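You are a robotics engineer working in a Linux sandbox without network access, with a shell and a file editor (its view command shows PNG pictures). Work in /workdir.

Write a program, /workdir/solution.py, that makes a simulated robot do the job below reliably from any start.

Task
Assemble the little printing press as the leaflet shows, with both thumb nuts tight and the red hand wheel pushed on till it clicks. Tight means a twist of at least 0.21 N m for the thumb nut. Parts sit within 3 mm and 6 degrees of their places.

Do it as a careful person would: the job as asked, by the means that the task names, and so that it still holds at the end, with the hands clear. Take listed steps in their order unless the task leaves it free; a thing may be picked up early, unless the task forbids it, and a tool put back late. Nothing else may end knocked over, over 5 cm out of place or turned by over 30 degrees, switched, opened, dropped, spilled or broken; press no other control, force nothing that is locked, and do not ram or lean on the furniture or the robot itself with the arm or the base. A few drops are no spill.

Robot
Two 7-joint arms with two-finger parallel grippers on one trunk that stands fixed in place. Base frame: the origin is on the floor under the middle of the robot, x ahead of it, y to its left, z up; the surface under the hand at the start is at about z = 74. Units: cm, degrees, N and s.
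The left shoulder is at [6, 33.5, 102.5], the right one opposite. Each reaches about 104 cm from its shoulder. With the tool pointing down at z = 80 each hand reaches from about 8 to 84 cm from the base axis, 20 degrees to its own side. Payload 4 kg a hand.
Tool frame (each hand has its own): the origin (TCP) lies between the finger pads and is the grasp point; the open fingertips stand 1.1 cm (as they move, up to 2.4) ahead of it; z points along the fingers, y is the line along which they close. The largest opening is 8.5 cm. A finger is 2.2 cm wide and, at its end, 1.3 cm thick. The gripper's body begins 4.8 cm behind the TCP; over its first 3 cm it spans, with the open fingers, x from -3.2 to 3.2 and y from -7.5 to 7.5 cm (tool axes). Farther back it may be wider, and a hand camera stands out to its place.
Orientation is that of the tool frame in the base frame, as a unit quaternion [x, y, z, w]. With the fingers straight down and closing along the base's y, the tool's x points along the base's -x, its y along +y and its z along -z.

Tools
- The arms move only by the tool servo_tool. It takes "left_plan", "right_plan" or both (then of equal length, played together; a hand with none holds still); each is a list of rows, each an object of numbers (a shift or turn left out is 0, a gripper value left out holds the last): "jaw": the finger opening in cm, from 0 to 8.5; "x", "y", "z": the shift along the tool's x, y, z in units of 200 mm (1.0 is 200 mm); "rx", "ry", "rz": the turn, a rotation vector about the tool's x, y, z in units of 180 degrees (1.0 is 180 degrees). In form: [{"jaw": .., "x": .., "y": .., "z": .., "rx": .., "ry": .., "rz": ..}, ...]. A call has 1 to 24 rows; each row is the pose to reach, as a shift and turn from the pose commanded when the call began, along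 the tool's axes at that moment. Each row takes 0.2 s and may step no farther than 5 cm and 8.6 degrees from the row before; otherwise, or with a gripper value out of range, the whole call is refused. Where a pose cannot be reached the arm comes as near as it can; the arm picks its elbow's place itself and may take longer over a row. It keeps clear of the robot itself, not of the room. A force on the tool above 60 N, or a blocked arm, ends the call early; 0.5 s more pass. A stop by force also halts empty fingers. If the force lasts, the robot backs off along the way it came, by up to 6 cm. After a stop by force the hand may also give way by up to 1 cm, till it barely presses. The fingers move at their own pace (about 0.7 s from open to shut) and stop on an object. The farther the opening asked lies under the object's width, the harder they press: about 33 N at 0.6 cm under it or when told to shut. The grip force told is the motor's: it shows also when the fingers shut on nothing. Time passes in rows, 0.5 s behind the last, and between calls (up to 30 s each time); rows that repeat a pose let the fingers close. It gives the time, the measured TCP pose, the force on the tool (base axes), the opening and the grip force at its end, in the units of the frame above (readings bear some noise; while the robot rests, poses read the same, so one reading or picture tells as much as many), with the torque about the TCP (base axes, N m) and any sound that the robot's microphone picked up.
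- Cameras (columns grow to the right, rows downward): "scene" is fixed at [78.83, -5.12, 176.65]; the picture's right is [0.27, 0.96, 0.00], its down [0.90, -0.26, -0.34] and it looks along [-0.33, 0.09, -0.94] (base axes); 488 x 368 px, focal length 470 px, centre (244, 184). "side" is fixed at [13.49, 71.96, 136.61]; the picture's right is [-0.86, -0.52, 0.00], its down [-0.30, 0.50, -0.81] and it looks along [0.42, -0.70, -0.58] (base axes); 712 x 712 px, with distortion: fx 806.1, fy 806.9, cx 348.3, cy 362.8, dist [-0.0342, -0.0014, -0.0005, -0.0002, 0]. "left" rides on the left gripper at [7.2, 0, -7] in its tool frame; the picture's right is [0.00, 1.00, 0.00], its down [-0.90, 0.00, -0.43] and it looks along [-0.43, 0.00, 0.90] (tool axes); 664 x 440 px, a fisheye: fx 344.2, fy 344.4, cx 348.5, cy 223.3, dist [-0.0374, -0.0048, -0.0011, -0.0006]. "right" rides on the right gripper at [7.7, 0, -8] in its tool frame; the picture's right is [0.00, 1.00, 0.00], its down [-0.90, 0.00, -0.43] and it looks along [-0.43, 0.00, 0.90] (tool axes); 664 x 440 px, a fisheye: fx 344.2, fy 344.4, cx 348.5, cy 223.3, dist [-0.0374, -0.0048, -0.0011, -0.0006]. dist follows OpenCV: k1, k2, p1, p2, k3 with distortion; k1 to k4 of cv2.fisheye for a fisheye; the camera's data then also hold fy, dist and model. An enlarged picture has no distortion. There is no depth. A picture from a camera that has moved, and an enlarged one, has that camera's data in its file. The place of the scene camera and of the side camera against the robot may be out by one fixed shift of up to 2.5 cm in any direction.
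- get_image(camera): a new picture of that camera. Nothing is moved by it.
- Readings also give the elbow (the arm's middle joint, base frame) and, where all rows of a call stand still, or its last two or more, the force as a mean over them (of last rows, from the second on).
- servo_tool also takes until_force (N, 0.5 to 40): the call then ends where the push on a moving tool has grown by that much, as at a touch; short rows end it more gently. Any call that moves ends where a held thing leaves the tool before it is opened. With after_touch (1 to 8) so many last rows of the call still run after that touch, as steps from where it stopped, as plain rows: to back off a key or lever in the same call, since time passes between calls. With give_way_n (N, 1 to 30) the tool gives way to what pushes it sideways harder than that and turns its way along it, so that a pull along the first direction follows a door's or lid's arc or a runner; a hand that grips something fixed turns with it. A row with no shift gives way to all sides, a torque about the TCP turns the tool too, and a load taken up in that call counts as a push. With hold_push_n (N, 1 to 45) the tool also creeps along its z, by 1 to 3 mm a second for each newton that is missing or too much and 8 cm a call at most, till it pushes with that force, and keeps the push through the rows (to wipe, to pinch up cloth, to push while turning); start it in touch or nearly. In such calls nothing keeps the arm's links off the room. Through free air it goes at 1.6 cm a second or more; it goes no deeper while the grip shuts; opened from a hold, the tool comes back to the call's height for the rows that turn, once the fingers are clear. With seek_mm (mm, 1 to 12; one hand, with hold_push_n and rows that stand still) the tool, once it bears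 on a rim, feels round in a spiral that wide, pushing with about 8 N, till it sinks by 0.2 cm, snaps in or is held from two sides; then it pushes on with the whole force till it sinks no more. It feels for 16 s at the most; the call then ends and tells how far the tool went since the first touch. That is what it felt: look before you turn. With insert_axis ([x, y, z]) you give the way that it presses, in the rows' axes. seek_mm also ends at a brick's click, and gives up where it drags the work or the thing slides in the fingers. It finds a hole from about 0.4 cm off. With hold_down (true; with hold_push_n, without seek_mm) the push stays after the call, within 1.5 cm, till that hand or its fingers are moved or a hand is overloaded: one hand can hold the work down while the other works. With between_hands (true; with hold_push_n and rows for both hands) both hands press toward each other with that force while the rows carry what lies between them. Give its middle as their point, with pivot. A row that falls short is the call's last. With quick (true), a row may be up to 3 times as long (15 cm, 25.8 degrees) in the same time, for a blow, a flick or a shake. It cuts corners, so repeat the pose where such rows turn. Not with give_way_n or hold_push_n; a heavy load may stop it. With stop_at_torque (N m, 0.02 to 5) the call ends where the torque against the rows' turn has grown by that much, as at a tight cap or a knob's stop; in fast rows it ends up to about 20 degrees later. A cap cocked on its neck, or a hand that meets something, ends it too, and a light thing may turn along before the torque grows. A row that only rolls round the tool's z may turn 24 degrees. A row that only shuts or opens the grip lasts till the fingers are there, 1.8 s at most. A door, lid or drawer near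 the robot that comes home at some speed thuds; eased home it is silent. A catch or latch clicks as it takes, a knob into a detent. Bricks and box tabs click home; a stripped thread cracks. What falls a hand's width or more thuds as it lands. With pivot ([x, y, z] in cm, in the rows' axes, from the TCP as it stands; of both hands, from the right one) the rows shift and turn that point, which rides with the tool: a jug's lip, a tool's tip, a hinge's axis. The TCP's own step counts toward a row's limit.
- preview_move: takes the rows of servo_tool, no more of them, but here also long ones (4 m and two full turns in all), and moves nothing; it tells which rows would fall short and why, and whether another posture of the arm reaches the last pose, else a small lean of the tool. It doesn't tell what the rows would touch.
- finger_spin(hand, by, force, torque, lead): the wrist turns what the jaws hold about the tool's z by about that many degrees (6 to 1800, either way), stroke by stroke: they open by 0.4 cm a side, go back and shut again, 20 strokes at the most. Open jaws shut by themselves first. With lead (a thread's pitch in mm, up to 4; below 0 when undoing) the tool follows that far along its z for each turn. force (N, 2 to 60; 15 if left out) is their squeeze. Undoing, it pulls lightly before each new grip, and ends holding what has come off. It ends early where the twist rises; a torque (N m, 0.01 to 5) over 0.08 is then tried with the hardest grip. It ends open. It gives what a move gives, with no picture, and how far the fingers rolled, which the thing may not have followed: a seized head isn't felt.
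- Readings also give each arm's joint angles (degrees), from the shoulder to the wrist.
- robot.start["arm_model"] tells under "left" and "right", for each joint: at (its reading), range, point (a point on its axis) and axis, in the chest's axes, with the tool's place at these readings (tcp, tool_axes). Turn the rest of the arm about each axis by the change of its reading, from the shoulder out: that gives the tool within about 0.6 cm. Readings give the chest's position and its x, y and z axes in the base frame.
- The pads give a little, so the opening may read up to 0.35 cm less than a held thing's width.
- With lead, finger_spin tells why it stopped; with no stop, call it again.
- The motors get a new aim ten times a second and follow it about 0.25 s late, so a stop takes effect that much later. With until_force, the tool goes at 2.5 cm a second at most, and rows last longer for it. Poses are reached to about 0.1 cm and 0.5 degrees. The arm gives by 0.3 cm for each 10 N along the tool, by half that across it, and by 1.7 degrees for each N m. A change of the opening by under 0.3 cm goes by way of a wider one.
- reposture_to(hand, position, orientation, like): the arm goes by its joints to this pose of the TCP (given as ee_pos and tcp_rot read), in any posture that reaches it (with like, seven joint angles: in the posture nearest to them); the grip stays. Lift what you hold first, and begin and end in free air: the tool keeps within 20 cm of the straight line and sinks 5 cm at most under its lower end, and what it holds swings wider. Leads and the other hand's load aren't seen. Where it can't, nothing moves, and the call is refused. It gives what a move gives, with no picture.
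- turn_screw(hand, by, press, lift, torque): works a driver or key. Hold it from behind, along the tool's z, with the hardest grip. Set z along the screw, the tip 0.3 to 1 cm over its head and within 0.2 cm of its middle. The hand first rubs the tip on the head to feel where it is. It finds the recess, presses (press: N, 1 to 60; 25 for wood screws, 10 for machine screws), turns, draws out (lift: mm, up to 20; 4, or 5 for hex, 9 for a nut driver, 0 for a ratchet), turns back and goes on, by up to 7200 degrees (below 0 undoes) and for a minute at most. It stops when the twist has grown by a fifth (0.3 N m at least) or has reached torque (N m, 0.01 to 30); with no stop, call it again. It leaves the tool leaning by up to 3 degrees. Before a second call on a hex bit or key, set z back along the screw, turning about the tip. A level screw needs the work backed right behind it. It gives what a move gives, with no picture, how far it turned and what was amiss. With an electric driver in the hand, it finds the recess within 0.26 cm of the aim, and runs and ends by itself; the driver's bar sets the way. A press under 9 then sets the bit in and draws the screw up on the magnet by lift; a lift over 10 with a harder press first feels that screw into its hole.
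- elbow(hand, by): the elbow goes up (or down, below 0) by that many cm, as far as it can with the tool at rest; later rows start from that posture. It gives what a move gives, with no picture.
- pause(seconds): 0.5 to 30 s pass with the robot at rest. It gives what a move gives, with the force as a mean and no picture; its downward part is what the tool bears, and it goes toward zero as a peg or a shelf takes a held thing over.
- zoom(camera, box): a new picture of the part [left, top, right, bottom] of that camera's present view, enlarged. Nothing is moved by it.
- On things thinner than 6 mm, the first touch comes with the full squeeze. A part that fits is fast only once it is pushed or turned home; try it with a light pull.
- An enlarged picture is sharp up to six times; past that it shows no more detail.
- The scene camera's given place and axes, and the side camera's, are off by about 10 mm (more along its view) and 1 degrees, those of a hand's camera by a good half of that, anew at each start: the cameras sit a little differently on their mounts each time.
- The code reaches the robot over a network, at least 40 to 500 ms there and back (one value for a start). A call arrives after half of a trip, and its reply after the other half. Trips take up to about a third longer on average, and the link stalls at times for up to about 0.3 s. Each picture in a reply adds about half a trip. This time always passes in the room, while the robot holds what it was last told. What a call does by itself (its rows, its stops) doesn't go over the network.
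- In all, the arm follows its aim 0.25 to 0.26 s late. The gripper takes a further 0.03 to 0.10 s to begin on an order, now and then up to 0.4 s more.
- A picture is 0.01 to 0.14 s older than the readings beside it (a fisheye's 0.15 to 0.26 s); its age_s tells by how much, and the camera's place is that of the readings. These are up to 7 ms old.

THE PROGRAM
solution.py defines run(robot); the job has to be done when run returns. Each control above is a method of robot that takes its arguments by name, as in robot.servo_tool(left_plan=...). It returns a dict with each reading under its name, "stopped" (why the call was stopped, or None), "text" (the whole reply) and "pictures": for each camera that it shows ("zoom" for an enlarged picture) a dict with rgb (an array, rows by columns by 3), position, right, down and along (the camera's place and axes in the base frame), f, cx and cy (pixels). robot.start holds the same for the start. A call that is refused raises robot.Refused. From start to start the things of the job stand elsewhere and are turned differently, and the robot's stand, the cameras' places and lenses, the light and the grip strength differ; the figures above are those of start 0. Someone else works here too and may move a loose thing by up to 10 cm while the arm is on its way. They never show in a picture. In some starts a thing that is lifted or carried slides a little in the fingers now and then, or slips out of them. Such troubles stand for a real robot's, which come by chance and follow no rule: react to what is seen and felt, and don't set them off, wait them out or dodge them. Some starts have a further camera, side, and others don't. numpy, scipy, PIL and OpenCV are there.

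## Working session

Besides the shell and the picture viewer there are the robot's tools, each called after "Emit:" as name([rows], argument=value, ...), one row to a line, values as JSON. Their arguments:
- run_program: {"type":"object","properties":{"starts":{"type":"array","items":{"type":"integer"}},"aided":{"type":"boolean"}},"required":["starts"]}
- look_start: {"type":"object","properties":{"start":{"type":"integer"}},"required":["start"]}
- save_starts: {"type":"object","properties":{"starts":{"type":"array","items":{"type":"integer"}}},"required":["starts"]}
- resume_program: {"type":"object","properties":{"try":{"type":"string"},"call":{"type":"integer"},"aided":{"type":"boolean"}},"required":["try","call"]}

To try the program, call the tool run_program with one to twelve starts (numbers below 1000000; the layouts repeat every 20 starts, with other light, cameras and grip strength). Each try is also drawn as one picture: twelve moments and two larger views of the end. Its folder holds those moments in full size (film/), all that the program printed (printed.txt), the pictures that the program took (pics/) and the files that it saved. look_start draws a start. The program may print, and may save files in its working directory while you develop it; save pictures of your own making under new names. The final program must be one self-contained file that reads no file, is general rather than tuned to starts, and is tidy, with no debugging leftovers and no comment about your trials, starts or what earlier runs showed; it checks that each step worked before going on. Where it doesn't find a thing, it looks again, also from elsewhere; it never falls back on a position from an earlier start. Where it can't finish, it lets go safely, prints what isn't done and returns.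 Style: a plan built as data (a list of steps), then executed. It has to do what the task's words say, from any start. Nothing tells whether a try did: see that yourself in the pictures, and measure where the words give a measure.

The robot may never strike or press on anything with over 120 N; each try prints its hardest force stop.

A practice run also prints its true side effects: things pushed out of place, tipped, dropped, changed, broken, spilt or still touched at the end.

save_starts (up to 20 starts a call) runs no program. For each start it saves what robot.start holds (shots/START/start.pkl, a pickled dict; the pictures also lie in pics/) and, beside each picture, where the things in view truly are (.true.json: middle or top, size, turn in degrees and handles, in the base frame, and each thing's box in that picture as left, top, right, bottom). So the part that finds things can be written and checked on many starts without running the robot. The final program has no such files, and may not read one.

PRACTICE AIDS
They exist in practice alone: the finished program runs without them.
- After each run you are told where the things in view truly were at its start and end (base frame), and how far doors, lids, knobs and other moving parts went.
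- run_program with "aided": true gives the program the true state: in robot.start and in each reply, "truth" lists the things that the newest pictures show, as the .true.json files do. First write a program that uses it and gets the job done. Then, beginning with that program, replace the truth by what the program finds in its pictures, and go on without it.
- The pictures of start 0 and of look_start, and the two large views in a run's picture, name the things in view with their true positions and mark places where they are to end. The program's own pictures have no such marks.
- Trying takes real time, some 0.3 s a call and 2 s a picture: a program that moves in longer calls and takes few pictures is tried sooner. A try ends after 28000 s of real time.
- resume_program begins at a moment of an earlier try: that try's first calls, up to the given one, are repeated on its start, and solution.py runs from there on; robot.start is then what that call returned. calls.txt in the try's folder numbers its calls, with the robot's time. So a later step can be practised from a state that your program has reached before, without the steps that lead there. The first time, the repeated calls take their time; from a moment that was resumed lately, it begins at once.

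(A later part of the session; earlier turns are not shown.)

```bash
cd /workdir; cat src/d_arm.py src/e_bench.py
```

```text
# ---------------------------------------------------------------------------------------- the arms

FINGER = Shape([prism((-1.15, 1.15), [(0, 0), (1.35, 0), (1.6, -3.3), (0, -3.3)]),
                prism((-1.5, 1.5), [(0, -3.3), (1.6, -3.3), (3.3, -4.5), (3.3, -6.5), (0, -6.5)])], spacing=0.4)
PALM = Shape([box((-3.2, 3.2), (-3.8, 3.8), (-6.4, -5.0))], spacing=2.0)
HAND = Shape([PALM.corners, box((-2, 2), (-7.2, 7.2), (-10, -5.0)),
              lathe([(-6.4, 3.8), (-12, 3.8), (-13, 4.7), (-24, 4.7)], sides=16),
              box((5.7, 9.7), (-2, 2), (-10.5, -5.8)), box((-6.5, 6), (-2.5, 2.5), (-13, -9))], spacing=0.7)
JOINT_ROOM = 8


def fingertip(opening):
    """How far the fingertips stand ahead of the TCP; they swing on an arc as they close."""
    return 2.4 - 5.72 * (0.9947 - np.sqrt(1 - (opening / 11.44 - 0.1028) ** 2))


def finger_poses(opening):
    return [turn("z", side) @ shift(0, opening / 2, fingertip(opening)) for side in (0, 180)]


@lru_cache(maxsize=None)
def hand_points(opening):
    return np.vstack([HAND.points] + [apply(T, np.r_[FINGER.points, FINGER.corners]) for T in finger_poses(opening)])


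@lru_cache(maxsize=None)
def sparse_hand_points(opening):
    """Fewer points of the hand, with the fingers open and a little less so."""
    fingers = [apply(T, FINGER.points[::3]) for gap in (opening - 0.6, opening) for T in finger_poses(gap)]
    return np.vstack([HAND.points[::10], *fingers])


def polyline(stations, shares):
    """The points at these shares of the way along a line through the stations."""
    run = np.r_[0, np.cumsum(norm(np.diff(stations, axis=0), axis=1))]
    return np.transpose([np.interp(shares * run[-1], run, values) for values in np.transpose(stations)])


def length(stations):
    return norm(np.diff(stations, axis=0), axis=1).sum()


def route(start, goal, step=4.0, swing=7.5, long_way=False, via=()):
    """Poses from start to goal, straight or by way of some places, turning the short or the long way round."""
    change = goal @ inv(start)
    yaw = heading(change)
    lean = rotvec(turn("z", -yaw) @ change)
    if long_way:
        yaw -= np.copysign(360, yaw)
    stations = [start[:3, 3], *[(x, y, goal[2, 3]) for x, y in via], goal[:3, 3]]
    count = int(np.ceil(max(length(stations) / step, np.hypot(yaw, np.degrees(norm(lean))) / swing, 1)))
    shares = np.arange(1, count + 1) / count
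    return [pose(position, spin(UP * np.radians(share * yaw)) @ spin(share * lean) @ start[:3, :3])
            for share, position in zip(shares, polyline(stations, shares))]


@dataclass
class Way:
    """A planned move of an arm: up, across and down."""
    arm: "Arm"
    legs: list
    joints: np.ndarray          # the joint angles at its end
    parks_first: bool = False


class Terrain:
    """The height of whatever stands on the table, on a fine grid."""
    CELL, CORNER, SIZE = 0.1, np.array([0.0, -85.0]), (1200, 1700)

    def __init__(self, level, bodies=()):
        self.height = np.full(self.SIZE, level, np.float32)
        for shape, T in bodies:
            corners = self.cells(apply(T, shape.corners))
            cells = np.mgrid[corners[0].min():corners[0].max() + 1, corners[1].min():corners[1].max() + 1]
            xy = (cells.reshape(2, -1).T + 0.5) * self.CELL + self.CORNER
            above = np.c_[xy, np.full(len(xy), 200.0)]
            tops = 200 - shape.entries(apply(inv(T), above), -T[2:3, :3])
            np.maximum.at(self.height, self.cells(xy), tops.astype(np.float32))

    def cells(self, points):
        return tuple(((points[:, :2] - self.CORNER) / self.CELL).astype(int).clip(0, np.array(self.SIZE) - 1).T)

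    def under(self, points):
        return self.height[self.cells(points)]

    def clearance(self, points, beside=0.0):
        """How far the points stay above everything, even when nudged aside."""
        nudges = [(0, 0, 0)] + [(x, y, 0) for x, y in product((-beside, beside), repeat=2) if beside]
        return min((points[:, 2] - self.under(points + nudge)).min() for nudge in nudges)

    def clears(self, points, above=0.0, beside=0.0):
        return self.clearance(points, beside) >= above

    def flight(self, poses, body, floor, low):
        """The poses, raised on gentle slopes till the body's points are above the floor and clear of
        everything. A low flight also comes down wherever it can."""
        heights = np.array(poses)[:, 2, 3]
        needed = heights + [max(floor - points[:, 2].min(), 1.0 - self.clearance(points, 1.0))
                            for points in (apply(T, body) for T in poses)]
        rows = np.arange(len(poses))
        lowest = (needed - 2.4 * (abs(rows - rows[:, None]) - 1).clip(0)).max(1)
        if low:
            heights = np.maximum(heights[0] - 2.4 * rows, heights[-1] - 2.4 * rows[::-1])
        return [pose((*T[:2, 3], z), T[:3, :3]) for T, z in zip(poses, np.maximum(heights, lowest))]


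class Arm:
    """One arm with its gripper and camera."""

    def __init__(self, robot, name, readings):
        self.robot, self.name, self.readings = robot, name, readings
        self.side, self.sounds = 1 if name == "left" else -1, []
        self.parked = self.steadied = None
        model = robot.start["arm_model"][name]
        chest = pose(robot.start["chest position"], np.transpose(robot.start["chest axes"]))
        self.zero, (self.low, self.high) = np.array(model["at"]), np.transpose(model["range"])
        self.pivots, self.axes = apply(chest, model["point"]), unit(np.array(model["axis"]) @ chest[:3, :3].T)
        self.home = chest @ pose(model["tcp"], Rotation.from_matrix(np.transpose(model["tool_axes"])).as_matrix())
        self.lens = robot.start["pictures"][name]
        self.stated_mount = self.mount = inv(self.pose) @ camera_pose(self.lens)

    def reading(self, key):
        return np.array(self.readings[f"{self.name}_{key}"], float)

    @property
    def pose(self):
        return pose(self.reading("ee_pos"), Rotation.from_quat(self.reading("tcp_rot")).as_matrix())

    @property
    def joints(self):
        return self.reading("joint angles")

    @property
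    def gap(self):
        return float(self.reading("finger_gap"))

    def forward(self, joints):
        """The tool's pose and the Jacobian at these joint angles."""
        T, pivots, axes = np.eye(4), [], []
        for pivot, axis, change in zip(self.pivots, self.axes, np.radians(joints - self.zero)):
            pivots.append(apply(T, pivot))
            axes.append(T[:3, :3] @ axis)
            R = spin(axis * change)
            T = T @ pose(pivot - R @ pivot, R)
        T = T @ self.home
        return T, np.hstack([np.cross(axes, T[:3, 3] - np.array(pivots)) / 30, axes]).T

    def room(self, joints):
        """How far the nearest joint is from its stop."""
        return min((joints - self.low).min(), (self.high - joints).min())

    def follow(self, joints, poses):
        """The least room left to the joints along the poses, and their angles at the end."""
        room, excused = np.inf, min(self.room(joints), 0) - 8
        for count, goal in enumerate(poses):
            for _ in range(8):
                T, J = self.forward(joints)
                error = np.r_[(goal - T)[:3, 3] / 30, cv2.Rodrigues(goal[:3, :3] @ T[:3, :3].T)[0][:, 0]]
                if norm(error) < 4e-3:
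                    break
                joints = joints + np.degrees(J.T @ np.linalg.solve(J @ J.T + 1e-4 * np.eye(6), error))
            else:
                return -np.inf, joints
            room = min(room, self.room(joints))
            if room < excused:
                break
        return room, joints

    def reaches(self, goal):
        """A quick test that the wrist is within reach of the shoulder and well ahead of the trunk."""
        wrist = apply(goal @ inv(self.home), self.pivots[5])
        upper, lower = norm(self.pivots[3] - self.pivots[1]), norm(self.pivots[5] - self.pivots[3])
        return 0.34 < norm(wrist - self.pivots[1]) / (upper + lower) < 0.99 and wrist[0] > self.pivots[1, 0] + 5

    def command(self, control, **arguments):
        reply = getattr(self.robot, control)(**arguments)
        self.readings.update(reply)
        if control != "pause":
            self.steadied = None
        if reply.get("heard"):
            self.sounds.append(reply["heard"])
        return reply

    def servo(self, rows, **options):
        return self.command("servo_tool", **{f"{self.name}_plan": rows}, **options)

    def play(self, poses, jaw=None, **options):
        """Runs through the poses; returns the last reply. Short moves count from the tool's steadied
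        pose, so that the scatter of one move is not carried into the next."""
        for batch in (poses[first:first + 22] for first in range(0, len(poses), 22)):
            origin = self.pose if self.steadied is None else self.steadied
            lead_in = route(origin, batch[0], 4.8, 8.4)[:-1]
            if len(lead_in) > 2:
                raise Setback(f"the {self.name} arm has fallen short of its way")
            rows = []
            for T in inv(origin) @ np.array(lead_in + batch):
                values = np.r_[T[:3, 3] / 20, rotvec(T) / np.pi].tolist()
                rows.append(dict(zip(("x", "y", "z", "rx", "ry", "rz"), values)))
                if jaw is not None:
                    rows[-1]["jaw"] = float(jaw)
            reply = self.servo(rows, **options)
            if reply["stopped"]:
                break
            if apart(origin, batch[-1]) < 3 and apart(self.pose, batch[-1]) < 0.3 and angle(self.pose, batch[-1]) < 1.2:
                self.steadied = between(batch[-1], self.pose, 0.4)
        return reply

    def move(self, goal, step=2.0, **options):
        return self.play(route(self.pose, goal, step), **options)

    def settle(self, goal, tolerance=0.04):
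        """Moves to a pose near by and takes out what error is left."""
        for _ in range(4):
            if apart(self.pose, goal) < tolerance and angle(self.pose, goal) < 0.3:
                break
            self.travel([route(self.pose, goal, 1.0)], exact=True)

    def roll(self, degrees, rows=2):
        """Turns the hand about its own axis; above zero is the way that tightens."""
        self.servo([{"rz": degrees * min(k, rows - 1) / (rows - 1) / 180} for k in range(1, rows + 1)])

    def set_jaw(self, opening):
        self.servo([{"jaw": float(np.clip(opening, 0, 8.5))}])

    def way(self, goal, terrain, body, floor, start=None, via=(), low=False):
        """Plans a way to the goal, with the body's points clear of the terrain and above the floor
        on the way across; None if there is none."""
        T, joints = start or (self.pose, self.joints)
        needed = min(JOINT_ROOM, self.room(joints) - 8)
        for long_way in (False, True) if self.reaches(goal) else ():
            if self.room(self.follow(joints, route(T, goal, 12, 30, long_way))[1]) > JOINT_ROOM:
                across = terrain.flight([T, *route(T, goal, long_way=long_way, via=via)], body, floor, low)
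                legs = [route(T, across[0], 2.5), across[1:], route(across[-1], goal, 2.5)]
                room, end = self.follow(joints, [at for leg in legs for at in leg[::-2][::-1]])
                if room > needed and self.room(end) > JOINT_ROOM:
                    return Way(self, legs, end)
        return None

    def travel(self, legs, jaw=None, exact=False, **options):
        """Runs through the legs, on which nothing should be touched."""
        for leg in legs:
            if exact or apart(self.pose, leg[-1]) > 0.3 or angle(self.pose, leg[-1]) > 1 or len(leg) > 2:
                reply = self.play(leg, jaw, **options)
                if reply["stopped"]:
                    raise Setback(f"the {self.name} arm was stopped: {reply['stopped']}")

    def aimed(self, target, sight, distance, yaw, pitch):
        """The tool's pose from which the camera, pitched from straight down and turned by the yaw,
        has the target along the line of sight."""
        camera_lean = np.degrees(np.arccos(self.stated_mount[2, 2]))
        axes = (turn("z", yaw) @ turn("y", camera_lean - pitch) @ DOWN)[:3, :3]
        return pose(target - distance * unit(np.array(sight, float)) - axes @ self.mount[:3, 3], axes)

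    def view_of(self, picture, bodies=()):
        tool = pose(self.pose[:3, 3], (camera_pose(picture) @ inv(self.stated_mount))[:3, :3])
        hand = [(PALM, tool), *[(FINGER, tool @ T) for T in finger_poses(self.gap)]]
        return View(picture, self, tool, hand, bodies)

    def look(self, target=None, radius=0.0, bodies=(), settled=False):
        """The camera's whole picture or, with a target, an enlarged one of that radius round it."""
        if not settled:
            self.command("pause", seconds=0.5)
        if target is None:
            return self.view_of(self.robot.get_image(camera=self.name)["pictures"][self.name], bodies)
        point = apply(inv(self.pose @ self.mount), target)
        size = np.array(self.lens["rgb"].shape[1::-1])
        half = int(np.clip(self.lens["f"] * np.arctan(radius / norm(point)), 30, size.min() // 2 - 1))
        middle = to_pixels(self.lens, point).clip(half, size - half).astype(int)
        reply = self.robot.zoom(camera=self.name, box=np.r_[middle - half, middle + half].tolist())
        return self.view_of(reply["pictures"]["zoom"], bodies)


# --------------------------------------------------------------------------------------- the bench

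CLEAR_HEIGHT = 112
CALIBRATION_VIEWS = ((-90, 52), (-90, 2), (-180, 25), (-270, 25), (-60, 45), (-135, 10), (-120, 45))
OUTLOOKS = (((48, 41, -90), (48, 13, -90)),
            ((40, 30, -180), (56, 36, -270), (54, 4, -270), (36, 8, -90)))


@dataclass
class Find:
    """A part seen at a pose, with the enlarged and the whole pictures of it."""
    part: Part
    pose: np.ndarray
    views: list
    wholes: list


class Bench:
    """What is known about the work on the table, and the ways of looking at it."""

    def __init__(self, robot):
        readings = dict(robot.start)
        self.arms = [Arm(robot, name, readings) for name in ("left", "right")]
        self.robot, self.scene_error = robot, np.eye(4)
        self.frame = self.board = self.leaflet = self.active = self.reference = None
        self.seated, self.survey, self.recent = [], [], []
        self.terrain = self.skyline = Terrain(101)

    @property
    def press(self):
        """The frame and the parts seated in it, as shapes with their poses."""
        return [(FRAME, self.frame)] + [(part.shape, self.frame @ T) for part, T in self.seated]

    def remap(self):
        """Maps what stands on the table; ways also keep clear of what may still lie in the cradles."""
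        level = self.board[2, 3] - BOARD_THICKNESS
        bodies = [(BOARD, self.board), (CRADLES, self.board), (LEAFLET, self.leaflet)] + self.press
        self.terrain, self.skyline = Terrain(level, bodies), Terrain(level, bodies + [(CRADLED, self.board)])
< truncated lines 312-329 >
...g):
        if way.parks_first and way.arm is self.active:
            self.park(way.arm)
        self.use(way.arm)
        way.arm.travel(way.legs, opening)

    def way_round(self, arm, goal, opening, load):
        """A way for a loaded hand that passes over the press, and by the table's edge, as little as it can."""
        def cost(via):
            stations = np.array([ends[0], *via, ends[1]])
            x, y, _ = polyline(stations, np.linspace(0, 1, 60)).T
            over = (abs(x) < 7) & (abs(y) < 11)
            return length(stations) * np.mean(1 + 8 * over + 6 * (over & (abs(y) < 4.5)) + 2 * (x < -9))

        direct = self.way(arm, goal, opening, load)
        if not direct:
            return None
        ends = apply(inv(self.frame), [arm.pose[:3, 3], goal[:3, 3]]) * (1, 1, 0)
        posts = box((-8, 0, 9.5), (-13, 0, 13), [0])
        via = min((via for count in range(4) for via in permutations(posts, count)), key=cost)
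        via = [apply(self.frame, post)[:2] for post in via]
        return self.way(arm, goal, opening, load, via=via) or direct

    def park(self, arm):
        """Raises an arm and takes it to its own side, in a posture with room on every joint."""
        arm.travel([route(arm.pose, shift(z=max(0, CLEAR_HEIGHT - arm.pose[2, 3])) @ arm.pose)])
        for _ in range(4):
            try:
                arm.command("reposture_to", hand=arm.name, position=[34, 48 * arm.side, CLEAR_HEIGHT],
                            orientation=[1, 0, 0, 0], like=[-25, 0, 0, 90, 0, 85, 25])
                break
            except self.robot.Refused:
                upright = aligning(arm.pose[:3, 2], -UP)[:3, :3] @ arm.pose[:3, :3]
                arm.move(pose(0.7 * arm.pose[:3, 3] + 0.3 * np.array([34, 48 * arm.side, CLEAR_HEIGHT + 8]), upright), 4.0)
        else:
            raise Setback(f"the {arm.name} arm cannot be parked")
        arm.parked, self.active = (arm.pose, arm.joints), None
        note("parked", arm.name, arm.pose[:3, 3], arm.joints) #DBG

    def use(self, arm):
        """Gives the room over the table to one arm, or to none."""
        if self.active not in (arm, None):
            self.park(self.active)
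        self.active = arm

    def visit(self, arm, goals):
        """Takes the open hand to the first of the goals that is free and within reach."""
        goals = list(goals)
        for start, goal in product((None, arm.parked) if arm is self.active else (None,), goals):
            way = self.terrain.clears(apply(goal, hand_points(8.5)), 1.5, 1.0) and self.way(arm, goal, start=start)
            if way:
                way.parks_first = start is not None
                self.go(way, 8.5)
                return True
        return False

    def overview(self):
        """The fixed camera's picture of the table, with both arms out of the way."""
        self.use(None)
        self.arms[0].command("pause", seconds=0.5)
        picture = self.robot.get_image(camera="scene")["pictures"]["scene"]
        return View(picture, None, self.scene_error @ camera_pose(picture))

    def look_round(self, outlooks):
        """Takes whole pictures of the table from above."""
        self.survey, self.recent = [], []
        for arm in sorted(self.arms, key=lambda arm: arm is not self.active):
            for x, y, yaw in outlooks:
                target = np.array([x, y * arm.side, BOARD_LEVEL])
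                if self.visit(arm, (arm.aimed(target, -UP, height, (yaw + swing) * arm.side, 13)
                                    for swing in (0, 180, -30, 30) for height in (43, 47, 38))):
                    self.survey.append(arm.look())
                note("outlook", arm.name, arm.pose[:3, 3], arm.joints) #DBG

    def prepare(self):
        """Finds the frame, the board and the leaflet, and calibrates the cameras."""
        for arm in self.arms:
            self.park(arm)
        for outlooks in OUTLOOKS:
            self.look_round(outlooks)
            self.board = self.frame = frame_among(self.survey, Plan((48, 0, BOARD_LEVEL + 0.7), (32, 50), 0.4))
            if self.frame is not None:
                self.leaflet = leaflet_in(self.survey, Plan(apply(self.frame, (22, 0, -0.3)), (12, 40), 0.25), self.frame)
            if self.leaflet is not None:
                break
        else:
            raise Setback("the press frame and its leaflet are not to be seen")
        note("frame", self.frame[:3, 3], heading(self.frame), "leaflet", self.leaflet[:3, 3], heading(self.leaflet)) #DBG
        self.remap()
        for arm in sorted(self.arms, key=lambda arm: arm is not self.active):
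            self.calibrate(arm)
        self.board = fit(BOARD, self.frame, self.survey, (1.5, 1.0, 0.6, 0.3), (0, 0, 1e6, 1e9, 1e9, 0))
        note("board", (inv(self.frame) @ self.board)[:3, 3], heading(self.board)) #DBG
        self.remap()
        view = self.overview()
        seen = frame_among([view], Plan(self.board[:3, 3], (16, 20), 0.4))
        seen = self.board if seen is None else pose(seen[:3, 3], self.board[:3, :3])
        self.scene_error = self.board @ inv(fit(BOARD, seen, [view], (3, 2, 1.5, 1, 0.6), (0, 0, 0, 1e6, 1e6, 0)))

    def calibrate(self, arm):
        """Finds where the arm's camera really sits, from views of the frame from several sides."""
        views, seen = [], []
        for yaw, pitch in CALIBRATION_VIEWS:
            centre = apply(self.frame, (0, 0, 3))
            sight = apply(turn("z", yaw * arm.side) @ turn("y", -pitch), -UP)
            if not self.visit(arm, (arm.aimed(centre, sight, distance, yaw * arm.side, pitch + 7)
                                    for distance in (29, 34))):
                continue
            view = arm.look(centre, 13.5 if views else 16)
            T, score = frame_in(view, self.frame)
            note("calibration", arm.name, yaw, pitch, T[:3, 3], score, arm.joints) #DBG
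            if score > 0.55:
                views.append(view)
                seen.append(T)
                self.frame = shift(*T[:2, 3], BOARD_LEVEL) @ turn("z", heading(T))
            if len(views) < 4:
                continue
            equations = np.vstack([np.c_[np.eye(3), -view.camera[:3, :3]] for view in views])
            solution = np.linalg.lstsq(equations, np.hstack([T[:3, 3] for T in seen]), rcond=None)[0]
            arm.mount = arm.stated_mount @ pose(solution[3:])
            T = fit(FRAME, pose(solution[:3], self.frame[:3, :3]), views,
                    (0.5, 0.4, 0.3, 0.2, 0.12, 0.08, 0.06), calibrate=True)
            note("calibrated", arm.name, T[:3, 3], np.degrees(rotvec(T)), (inv(arm.stated_mount) @ arm.mount)[:3, 3], [support(FRAME, T, [view]) for view in views]) #DBG
            if min(support(FRAME, T, [view]) for view in views) > 0.5:
                arm.board = np.median([board_colour(view, T) for view in views], axis=0)
                self.frame = shift(*T[:3, 3]) @ turn("z", heading(T))
                return self.remap()
            arm.mount = arm.stated_mount
        raise Setback(f"the {arm.name} camera could not be calibrated")

    def viewpoints(self, arm, target, radius, taken):
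        """Poses from which to look at a place, the least hidden by the press first, all well away
        from the views already taken."""
        rim, now, goals = target + lathe([(0, min(radius, 3.0))], sides=8), arm.pose, []
        for lean, bearing in product((18, 30), range(0, 360, 45)):
            sight = apply(turn("z", bearing) @ turn("y", lean), -UP)
            if any(sight @ unit(target - view.eye) > np.cos(np.radians(30)) for view in taken):
                continue
            hidden = sum(shape.hides(apply(inv(T), target - 25 * sight), apply(inv(T), rim)).sum()
                         for shape, T in self.press)
            for farther, swing in product((0, 6, 14), (0, 45, -45, 90, -90, 180)):
                yaw = heading(now @ DOWN) + swing
                ahead = np.degrees(np.arcsin(apply(turn("z", -yaw), sight)[0]))
                goal = arm.aimed(target, sight, 20 + radius * 0.7 + farther, yaw, np.clip(ahead + 8, 8, 35))
                goals.append((3 * hidden + farther + abs(swing) / 20 + 0.1 * apart(goal, now) + 40 * (1 + sight[2]), goal))
        return [goal for _, goal in sorted(goals, key=lambda pair: pair[0])]

    def close_views(self, first, target, radius, margin=2.5, taken=()):
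        """Enlarged pictures of a place from two new sides, by the first arm if it can; whole ones are kept too."""
        views, self.recent = [], []
        for _ in range(2):
            if not any(self.visit(arm, self.viewpoints(arm, target, radius, [*taken, *views]))
                       for arm in sorted(self.arms, key=lambda arm: arm is not first)):
                return []
            first = self.active
            views.append(first.look(target, radius + margin, self.press))
            self.recent.append(first.look(bodies=self.press + [(LEAFLET, self.leaflet)], settled=True))
        return views

    def examine(self, part, place, scope):
        """Looks closely at a place; gives the part if it lies within the scope of it. What is doubtful
        or off the middle is looked at again."""
        offset = place[1] - self.frame[1, 3] / 2
        arm = self.active if self.active and abs(offset) < 4 else self.arms[int(offset < 0)]
        views = []
        for again in range(3):
            views = self.close_views(arm, place, part.shape.radius, scope + 0.7, views[:1])
            if not views:
                return None
            T, score = identify(part, views, place, self.levels(place, scope), scope, self.possible)
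            note("examined", part.name, place, T[:3, 3], heading(T), tilt(T[:3, 2]), score, self.active.name, self.active.joints) #DBG
            if score < part.sure - 0.28 or any(other is part and apart(self.frame @ seat, T) < 1
                                               for other, seat in self.seated):
                return None
            moved = norm((T[:3, 3] - place)[:2])
            if (score > part.sure - 0.08 and moved < 2.2) or (again and moved < 0.3 and score > part.sure - 0.18):
                for view in self.recent:
                    view.blockers.append((part.shape, T))
                return Find(part, T, views, list(self.recent))
            place, scope = T[:3, 3], 1.8
        return None

    def possible(self, part, T, slack):
        """Whether a part could lie at a pose without sinking into the table, the board or the press."""
        corners, core = apply(T, part.shape.corners), apply(T, 0.6 * part.shape.corners)
        on_board = BOARD.holds(apply(inv(self.board), corners) * (1, 1, 0) - (0, 0, BOARD_THICKNESS / 2), 0.2)
        return (corners[:, 2] > self.board[2, 3] - BOARD_THICKNESS * ~on_board - slack - 0.1).all() and \
            not any(shape.holds(apply(inv(at), core), slack).any() for shape, at in self.press)

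    def levels(self, place, scope):
        """The heights of the surfaces on which something near a place may rest."""
        heights = self.terrain.under(place + box(*[np.arange(-scope, scope + 0.1, 0.4)] * 2, [0]))
        heights = np.r_[heights, np.repeat(self.board[2, 3] + np.array([-BOARD_THICKNESS, 0, 0.6]), 3)]
        bins, counts = np.unique(np.rint(heights / 0.6), return_counts=True)
        return [np.median(heights[np.rint(heights / 0.6) == k]) for k in bins[counts > 2]]

    def leads(self, part, near, lost):
        """Places worth a look, each with its scope: where the part was last known unless it was lost
        there, where the table has changed since the step began, and where the part's colour shows."""
        plan = Plan(apply(self.board, (4, 0, 1.3)), (27, 58), 0.3)
        if near is not None:
            if not lost:
                yield near, 1.8
            spots = plan.points.reshape(-1, 3)
            spots = np.c_[spots[:, :2], self.terrain.under(spots) + 0.8]
            yield from ((place, 3.0) for place in changes(self.reference, self.overview(), spots, near)[:5])
        tried = []
        for outlooks in (None, *OUTLOOKS):
            if outlooks:
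                self.look_round(outlooks)
            for _ in range(3 if outlooks else 2):
                places = sightings(part, self.survey + self.recent, plan, self.board,
                                   self.press + [(LEAFLET, self.leaflet)])
                places = [place for place in places if all(norm(place - other) > 2 for other in tried)][:1]
                tried += places
                yield from ((place, 1.8) for place in places)

    def locate(self, part, near=None, lost=False):
        for place, scope in self.leads(part, near, lost):
            found = self.examine(part, place, scope)
            if found:
                return found
        raise DeadEnd(f"the {part.name} is not to be seen")

    def forget(self, part, T):
        """Blanks a part that has been taken away in the pictures at hand."""
        for view in self.survey + self.recent:
            view.blockers.append((part.shape, T))

    def refit_frame(self, views, part, at):
        """Measures the loose frame anew in pictures that also show a part at some pose; tells whether
        it still stands about where it did."""
        views = [view.among([*self.press[1:], (part.shape, at)]) for view in views]
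        T = fit(FRAME, self.frame, views, (0.4, 0.25, 0.12, 0.08, 0.06), (1, 1, 60, 1e6, 1e6, 50))
        score = support(FRAME, T, views)
        note("refit", (inv(self.frame) @ T)[:3, 3], heading(inv(self.frame) @ T), score) #DBG
        if score > 0.35:
            self.frame = T
        return score > 0.35

    def frame_near(self, views, scope):
        """How well the frame's best pose within the scope of where it stood is borne out, and that pose."""
        guesses = [((self.frame @ turn("z", yaw))[:3, :3], [self.frame[2, 3]]) for yaw in np.linspace(-4, 4, 31) * scope]
        fits = []
        for T in [self.frame] + search(FRAME, views, apply(self.frame, (0, 0, 1)), guesses, scope)[:4]:
            views = [view.among([(part.shape, T @ seat) for part, seat in self.seated]) for view in views]
            T = fit(FRAME, T, views, (0.6, 0.4, 0.25, 0.12, 0.08), (0, 0, 1e4, 1e7, 1e7, 0))
            fits.append((support(FRAME, T, views, 0.08 + 0.005 * scope), T))
        return max(fits, key=lambda pair: pair[0])

    def find_frame(self, arm):
        """Looks for the frame closely where it stood; failing that, widely and then closely again."""
        for scope in (1.5, 12.0, 1.5):
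            views = self.close_views(arm, apply(self.frame, (0, 0, 3)), 9 + scope)
            score, T = self.frame_near(views, scope) if views else (0, self.frame)
            note("frame found", scope, (inv(self.frame) @ T)[:3, 3], heading(inv(self.frame) @ T), score) #DBG
            if score > 0.35:
                self.frame = T
                self.remap()
                if scope < 2:
                    return
        raise Setback("the press frame is not to be seen")
```

```bash
cd /workdir; cat src/a_geo.py src/c_models.py
```

```text
"""Assembles the little printing press as its leaflet shows.

The hand cameras are calibrated on the press frame. Each part is then found by colour, measured by
fitting its edges, picked up, measured again in the fingers, set in under a force guard and checked.
Poses are 4 x 4 matrices; units are cm, degrees, N and N m.
"""
from copy import copy
from dataclasses import dataclass, replace
from functools import lru_cache
from itertools import islice, permutations, product

import cv2
import numpy as np
from scipy.spatial import ConvexHull
from scipy.spatial.transform import Rotation

inv, norm = np.linalg.inv, np.linalg.norm
X, Y, UP = np.eye(3)


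class Setback(Exception):
    """A step did not work out this time."""


class DeadEnd(Exception):
    """Trying again will not help."""


# ---------------------------------------------------------------------------------------- geometry

def pose(position=(0, 0, 0), axes=np.eye(3)):
    T = np.eye(4)
    T[:3, :3], T[:3, 3] = axes, position
    return T


def shift(x=0.0, y=0.0, z=0.0):
    return pose((x, y, z))


def spin(vector):
    return cv2.Rodrigues(np.asarray(vector, float))[0]


def turn(axis, degrees):
    return pose(axes=spin(np.eye(3)["xyz".index(axis)] * np.radians(degrees)))


def rotvec(axes):
    return Rotation.from_matrix(axes[:3, :3]).as_rotvec()


def angle(a, b):
    """The angle between the orientations of two poses."""
    return np.degrees(np.arccos(np.clip(((a[:3, :3] * b[:3, :3]).sum() - 1) / 2, -1, 1)))


def heading(T):
    """The turn about the vertical that is contained in a rotation."""
    x, y, z, w = Rotation.from_matrix(T[:3, :3]).as_quat()
    return (np.degrees(2 * np.arctan2(z, w)) + 180) % 360 - 180


def tilt(direction):
    """How far a direction leans from straight up."""
    return np.degrees(np.arccos(np.clip(direction[2], -1, 1)))


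def aligning(source, target):
    """The least turn that takes one direction into another."""
    return pose(axes=Rotation.align_vectors([target], [source])[0].as_matrix())


def apart(a, b):
    return norm(a[:3, 3] - b[:3, 3])


def between(a, b, share):
    """The pose at this share of the way from one pose to another."""
    return pose(a[:3, 3] + share * (b - a)[:3, 3], spin(share * rotvec(b @ inv(a))) @ a[:3, :3])


def apply(T, points):
    return np.asarray(points, float) @ T[:3, :3].T + T[:3, 3]


def unit(vectors):
    return vectors / np.maximum(norm(vectors, axis=-1, keepdims=True), 1e-9)


def box(xs, ys, zs):
    return np.array(list(product(xs, ys, zs)), float)


def prism(xs, outline):
    return np.array([(x, y, z) for x in xs for y, z in outline], float)


def lathe(profile, axis="z", centre=(0, 0, 0), sides=36):
    a = (np.arange(sides) + 0.5) * 2 * np.pi / sides
    points = np.vstack([np.c_[r * np.cos(a), r * np.sin(a), np.full(sides, h)] for h, r in profile])
    return np.roll(points, "xyz".index(axis) + 1, axis=1) + centre


def oblong(xs, ys, z):
    return box(xs, ys, [z])[[0, 1, 3, 2]]


class Shape:
    """A body of convex pieces, with sample points along its edges and along marks on its faces."""

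    def __init__(self, pieces, marks=(), spacing=0.2):
        self.pieces, self.corners, self.planes = pieces, np.vstack(pieces), []
        self.radius = norm(self.corners, axis=1).max()
        self.spheres = [(piece.mean(0), norm(piece - piece.mean(0), axis=1).max()) for piece in pieces]
        edges = []
        for corners in pieces:
            hull = ConvexHull(corners)
            self.planes.append(np.unique(hull.equations.round(5), axis=0))
            normals = hull.equations[:, :3]
            edges += [(*corners[np.delete(hull.simplices[i], c)], normals[i], normals[j])
                      for (i, c), j in np.ndenumerate(hull.neighbors)
                      if j > i and normals[i] @ normals[j] < 0.9999]
        samples = self._sampled(edges, spacing)
        points, _, first, second = samples
        buried = self.holds(points + 0.02 * first - 0.004 * second)
        buried |= self.holds(points + 0.02 * second - 0.004 * first)
        samples = samples[:, ~buried]
        for loop, normal in marks:
            lines = [(a, b, normal, normal) for a, b in zip(loop, np.roll(loop, -1, 0))]
            samples = np.concatenate([samples, self._sampled(lines, spacing)], axis=1)
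        self.points, self.tangents, self.first, self.second = samples
        bend = (self.first * self.second).sum(1)
        self.sharp = (bend < 0.6) | (bend > 0.9999)

    @staticmethod
    def _sampled(edges, spacing):
        rows = []
        for a, b, first, second in edges:
            count = max(1, round(norm(b - a) / spacing))
            along = unit(b - a)
            rows += [(a + (b - a) * (i + 0.5) / count, along, first, second) for i in range(count)]
        return np.array(rows, float).transpose(1, 0, 2)

    def holds(self, points, depth=0.0):
        return np.any([(points @ p[:, :3].T + p[:, 3]).max(1) < -depth for p in self.planes], axis=0)

    def entries(self, origins, directions, margin=0.0):
        """How many of its lengths each ray runs until it enters the body; infinite for a miss."""
        nearest, directions = np.full(len(origins), np.inf), np.broadcast_to(directions, origins.shape)
        rays = unit(directions)
        for planes, (centre, radius) in zip(self.planes, self.spheres):
            offsets = centre - origins
            near = np.flatnonzero((offsets ** 2).sum(1) - (offsets * rays).sum(1) ** 2 < (radius + 0.3) ** 2)
            if len(near):
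                outside = origins[near] @ planes[:, :3].T + planes[:, 3] - margin
                rate = directions[near] @ planes[:, :3].T
                crossing = -outside / np.where(rate == 0, 1e-12, rate)
                enter = np.where(rate < 0, crossing, 0).max(1).clip(0)
                leave = np.where(rate >= 0, crossing, np.inf).min(1)
                nearest[near] = np.minimum(nearest[near], np.where(enter < leave, enter, np.inf))
        return nearest

    def hides(self, eye, points, margin=-0.012):
        return self.entries(points, eye - points, margin) < 1

    def visible(self, eye):
        """Which edge samples an eye sees as outline or as a sharp edge."""
        sight = eye - self.points
        a, b = (sight * self.first).sum(1), (sight * self.second).sum(1)
        index = np.flatnonzero((a * b < 0) | (self.sharp & (a > 0) & (b > 0)))
        return index[~self.hides(eye, self.points[index])]


# --------------------------------------------------------------------------------------- the press

def press_frame():
    pieces = [box((-6, 6), (-9.5, 9.5), (0, 0.7))]
    for i, j in product((-1, 1), repeat=2):
        cheek = (3.62 * i, 4.8 * i)
        pin = [(9.83, 0.39), (12.26, 0.39), (12.36, 0.31)] if i == j else \
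              [(9.83, 0.38), (10.52, 0.38), (10.67, 0.23)]
        pieces += [
            prism(cheek, [(0.666 * j, 0.7), (4.2 * j, 0.7), (2.89 * j, 9.83), (0.9 * j, 9.83), (0.666 * j, 9.61)]),
            box(cheek, (0.45 * j, 0.666 * j), (0.7, 7.18)),
            box((2.93 * i, 3.38 * i), (6.13 * j, 7.06 * j), (4.12, 4.52)),
            lathe(pin, centre=(4.2 * i, 2 * j, 0), sides=16)]
    for i in (-1, 1):
        pieces += [box((3.62 * i, 4.8 * i), (-0.45, 0.45), (0.7, 2.33)),
                   box((-3.38, 3.38), (6.13 * i, 7.06 * i), (0.7, 4.12))]
    return Shape(pieces, [(oblong((-5.88, -5.06), (-2.2, 2.2), 0.7), UP)], 0.3)


def roller(body, shoulder, near_end, journal):
    def rod(start, end, radius, bevel):
        return lathe([(start, radius - bevel), (start + bevel, radius),
                      (end - bevel, radius), (end, radius - bevel)], "x")
    return Shape([rod(-body, body, 1.4, 0.08), rod(-shoulder, shoulder, 0.8, 0.1),
                  rod(near_end, 5.0, journal, 0.16)])


def flange(side):
    outline = [(1.03, 0.79), (0.66, 0.79), (0.66, -0.33), (0.89, -0.49), (1.03, -0.49)]
    return np.array([(side * x, y, z) for y in (-0.98, 0.98) for x, z in outline])


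BOARD_LEVEL, BOARD_THICKNESS = 74.6, 0.6
FRAME = press_frame()
BOARD = Shape([box((-12, 20), (-39, 39), (-BOARD_THICKNESS, 0))], spacing=0.8)
CRADLES = Shape([box((x - 0.5, x + 0.5), (y - 1.6, y + 1.6), (0, 2.1)) for x in (-6.2, 2.2) for y in (-17, 17)]
                + [box((-7.9, -4.0), (-26.5, -23.5), (0, 1.9)), box((-7.3, -5.7), (-28, -22), (0, 1.5))], spacing=2.0)
CRADLED = Shape([box((-10, 4), (y - 2, y + 2), (0, 3.7)) for y in (-17, 17)]
                + [box((-7.5, -3.7), (-28.2, -21.8), (0, 6.3))], spacing=5.0)
LEAFLET = Shape([apply(turn("z", 90), prism((-22, 22), [(0.3, 0), (-19.5, 0), (-11, 27), (-8.2, 27)]))], spacing=5.0)
STEEL = roller(2.82, 3.4, -5.0, 0.4)
RUBBER = roller(2.9, 3.47, -7.4, 0.6)
BED = Shape([box((-2.8, 2.8), (-8.8, 8.8), (-0.55, 0.55))],
            [(oblong((-1.88, 1.88), (-7.69, -3.54), 0.55), UP)])
FERN = Shape([box((-1.8, 1.8), (-2, 2), (-0.7, 0.7))], spacing=0.12)
LONG_LEAVES = box(np.arange(-0.8, 0.3, 0.1), np.arange(1.0, 1.45, 0.1), [0.7])
BEARING = Shape([flange(-1), flange(1), box((-0.72, 0.72), (-0.55, 0.55), (-0.79, 0.79))], spacing=0.1)
PLATE = Shape([box((-5.2, 5.2), (-2.9, 2.9), (-0.5, 0.5))],
              [(lathe([(0.5 * k, 0.466)], centre=(4.2 * i, 2 * j, 0), sides=16), k * UP)
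               for i, j, k in product((-1, 1), repeat=3)])
NUT = Shape([lathe([(-0.36, 1.5), (0.85, 1.5)], sides=12), lathe([(-0.85, 0.8), (-0.36, 0.8)], sides=24)],
            [(lathe([(0.85 * k, 0.44)], sides=20), k * UP) for k in (-1, 1)], 0.12)
WHEEL = Shape([lathe([(-1.6, 2.7), (-1.4, 2.9), (-0.4, 2.9), (-0.2, 2.7)], "x", sides=48),
               lathe([(-0.2, 1.1), (1.6, 1.1)], "x")],
              [(lathe([(1.6, 0.64)], "x", sides=20), X)])

DOWN = turn("y", 180)
HALF_TURNS = [np.eye(4)] + [turn(axis, 180) for axis in "xyz"]
LEAST_PURCHASE, MOST_LEAN = 0.4, 62


@dataclass(eq=False)
class Grip:
    """A way of holding a part."""
    across: np.ndarray          # the direction in which the fingers close
    width: float
    depths: tuple               # how far the fingertips may go past the centre, the best first
    centre: tuple = (0, 0, 0)
    cost: float = 0.0
    up: tuple = (0, 0, 1)       # the side from which the hand comes, unless it leans
    narrowest: float = np.inf   # the least opening that counts as a hold, if well under the width

    def hands(self, corners, asides):
        """The tool's poses in the axes of a part with these corners, each with its cost."""
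        square = pose(self.centre, np.c_[np.cross(self.up, self.across), self.across, np.negative(self.up)])
        for lean, side, (rank, depth), aside in product(range(0, 360, 15), (0, 180), enumerate(self.depths), asides):
            hand = square @ turn("y", lean) @ turn("z", side)
            if depth - ((corners - self.centre) @ hand[:3, 2]).min() > LEAST_PURCHASE:
                yield (hand @ shift(aside, 0, depth - fingertip(self.width)),
                       self.cost + rank + 12 * max(0, -0.2 - depth) + 10 * abs(aside))

    def holds_at(self, opening):
        return min(self.narrowest, self.width - 0.4) < opening < self.width + 0.4


@dataclass(eq=False)
class Part:
    name: str
    shape: Shape
    colour: str                 # the colour by which it is spotted from afar ...
    patch: tuple                # ... and the size of that patch
    hues: tuple                 # the colours that its body may show from near by
    grips: list
    twins: tuple = (np.eye(4),) # the turns that leave its shape the same
    sides: tuple = ()           # its directions, other than z, that may point up as it lies
    axle: str = ""              # the axis about which it is round
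    emblem: np.ndarray = None   # dark points that tell its twins apart
    sure: float = 0.6

    def attitudes(self):
        """Which of its directions may point up, in groups from the usual to the rare."""
        yield [UP]
        if self.sides:
            yield self.sides
        z = np.linspace(-0.995, 0.995, 200)
        around = np.arange(200) * np.pi * (3 - np.sqrt(5))
        ups = np.c_[np.sqrt(1 - z ** 2) * np.cos(around), np.sqrt(1 - z ** 2) * np.sin(around), z]
        if self.axle:
            lean = np.radians(np.arange(10, 180, 10))
            ups = np.roll(np.c_[np.sin(lean), 0 * lean, np.cos(lean)], "xyz".index(self.axle) + 1, axis=1)
        yield [up for up in ups if np.ptp(self.shape.corners @ up) < 8.5
               and all(tuple(up.round(3)) >= tuple(apply(T, up).round(3)) for T in self.twins)]

    def yaws(self, up):
        if self.axle and abs(up["xyz".index(self.axle)]) > 0.999:
            return np.arange(0, 30, 7.5)
        half = any(apply(T, up) @ up > 0.999 for T in self.twins[1:])
        return np.arange(0, 180 if half else 360, min(12.0, 40 / self.shape.radius))

    def righted(self, T, views):
        """Of the poses that look the same, the one that stands most nearly upright or shows the emblem."""
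        def shown(twin):
            view = max(views, key=lambda view: unit(view.eye - twin[:3, 3]) @ twin[:3, 2])
            if unit(view.eye - twin[:3, 3]) @ twin[:3, 2] < 0.2:
                return 0.15
            spots, mirrored = (sample(view.rgb, view.project(apply(at, self.emblem))[None])[0, :, 0]
                               for at in (twin, twin @ turn("z", 180)))
            return np.mean(spots < 0.8 * np.median(mirrored))

        if self.axle == "x":
            return T @ turn("x", np.degrees(np.arctan2(-T[2, 1], T[2, 2])))
        return max((T @ twin for twin in self.twins), key=(lambda twin: twin[2, 2]) if self.emblem is None else shown)

    def unrolled(self, T, reference):
        """The same pose, but turned about a level axle just as the reference is."""
        if self.axle == "x":
            return pose(T[:3, 3], (aligning(reference[:3, 0], T[:3, 0]) @ reference)[:3, :3])
        return T

    def nearest(self, seat, T):
        """Of the ways in which it can sit at a place, the one nearest to a pose."""
        return min((seat @ twin for twin in self.equals), key=lambda twin: angle(twin, T))

    def skew(self, a, b):
        """The angle by which two of its poses differ, as far as that matters to the press."""
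        if self.axle:
            return min(tilt(np.roll((inv(a) @ b @ twin)[:3, k], 2 - k))
                       for k in ["xyz".index(self.axle)] for twin in self.equals)
        return min(angle(a, b @ twin) for twin in self.equals)

    def rough_grips(self, T):
        """Level grips across the part as it lies, good only for moving it to a better spot."""
        directions = [apply(turn("z", yaw), X) @ T[:3, :3] for yaw in range(0, 180, 15)]
        widths = [np.ptp(self.shape.corners @ across) for across in directions]
        return [Grip(across, width, (0.4, 0.0, -0.3), cost=8 + 15 * (width - min(widths)), up=T[2, :3], narrowest=0.8)
                for across, width in zip(directions, widths) if width < min(7.0, min(widths) + 2.0)]

    def top(self, T):
        """The direction of the part that ought to point up, as near to doing so as its symmetry allows."""
        return max(((T @ twin)[:3, 2] for twin in self.equals), key=lambda top: top[2])

    def rests(self, T, hand, width):
        """The directions of the part that a hand which took it from this pose can have up when laying it
        down, each with a cost, the best first: flat, tipped so that it falls upright, or just as it was."""
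        def height(ups):
            return -(self.shape.corners @ ups.T).min(0)

        top, back = self.top(T) @ T[:3, :3], -hand[:3, 2]
        flats = np.unique([apply(twin, up).round(6) for twin in self.twins for up in (UP, *self.sides)], axis=0)
        arc = np.radians(np.arange(0, 71, 5))[:, None]
        arc = unit(np.cos(arc) * top + np.sin(arc) * unit(back - back @ top * top))
        tipped = [arc[k] for k in (6, 9, 12) if (np.diff(height(arc[:k + 2])) > 0).all()]
        fingers, tops = apply(hand, hand_points(width)), np.array(self.equals)[:, :3, 2]
        options = [(tilt(self.top(T)) + 10, T[2, :3])]
        for up, cost in [*((up, 0) for up in flats), *((up, 40) for up in tipped)]:
            lean, wrong = np.degrees(np.arccos(np.clip([back @ up, (tops @ up).max()], -1, 1)))
            if lean < MOST_LEAN and (fingers @ up).min() + height(up) > 0.03:
                options.append((wrong + cost + lean / 20, up))
        return sorted(options, key=lambda option: option[0])

    @property
    def equals(self):
        """The turns of the part that make no difference to the press."""
        return self.twins if self.emblem is None else self.twins[:1]


STEEL_ROLLER = Part("steel roller", STEEL, "grey", (5.4, 2.2), ("grey", "white"),
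                    [Grip(Y, 2.8, (0.8, 0.55), (x, 0, 0), abs(x)) for x in (0, -1, 1)],
                    (np.eye(4), turn("z", 180)), axle="x")
PRESS_BED = Part("press bed", BED, "white", (17, 5), ("white", "grey"),
                 [Grip(X, 5.6, (0.3, 0.05), (0, y, 0), cost) for y, cost in ((5.8, 0), (-5.8, 1), (7.4, 4), (-7.4, 6), (0, 0))],
                 sides=(-UP, X, -X), sure=0.66)
FERN_BLOCK = Part("fern block", FERN, "green", (1.6, 1.6), ("green", "grey", "ground"),
                  [Grip(X, 3.6, (-0.05, 0.4, -0.27, -0.5, -0.8)), Grip(Y, 4.0, (-0.05, 0.4, -0.27, -0.5, -0.8), cost=1),
                   Grip(UP, 1.4, (0.0, -0.8), up=X)],
                  HALF_TURNS, (X, Y), emblem=LONG_LEAVES, sure=0.68)
RUBBER_ROLLER = Part("rubber roller", RUBBER, "black", (5.4, 2.4), ("black",),
                     [Grip(Y, 2.8, (0.8, 0.55), (x, 0, 0), abs(x)) for x in (0, -1, 1)], axle="x")
BRASS_BEARING = Part("bearing", BEARING, "yellow", (1.5, 1.5), ("yellow",),
                     [Grip(X, 2.1, (0.4, -0.17, -0.35)), Grip(Y, 2.0, (0.4, 0.1, -0.17, -0.35)),
                      Grip(UP, 1.6, (0.4, -0.17, -0.35), up=X)],
                     (np.eye(4), turn("z", 180)), (-UP, X, Y), sure=0.72)
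TOP_PLATE = Part("top plate", PLATE, "yellow", (10, 5.4), ("yellow",),
                 [Grip(Y, 5.8, (0.25, 0.05), (x, 0, 0), abs(x)) for x in (0, -1.5, 1.5, -3, 3)], HALF_TURNS, (Y,))
THUMB_NUT = Part("thumb nut", NUT, "black", (2.1, 2.1), ("black",),
                 [Grip(apply(turn("z", yaw), Y), 2.9, (0.5, 0.25, -0.1, -0.45), (0, 0, 0.25)) for yaw in range(0, 180, 30)],
                 [turn("z", yaw) for yaw in range(0, 360, 30)], (-UP, X), "z", sure=0.7)
HAND_WHEEL = Part("hand wheel", WHEEL, "red", (4.6, 2.0), ("red",),
                  [Grip(apply(T, Y), 5.8, (0.75, 0.45, 0.15, -0.2, -0.5), (-0.9, 0, 0), up=apply(T, UP))
                   for T in (turn("x", roll) for roll in range(0, 180, 30))],
                  [turn("x", roll) for roll in range(0, 360, 30)], (X, -X), "x")
```

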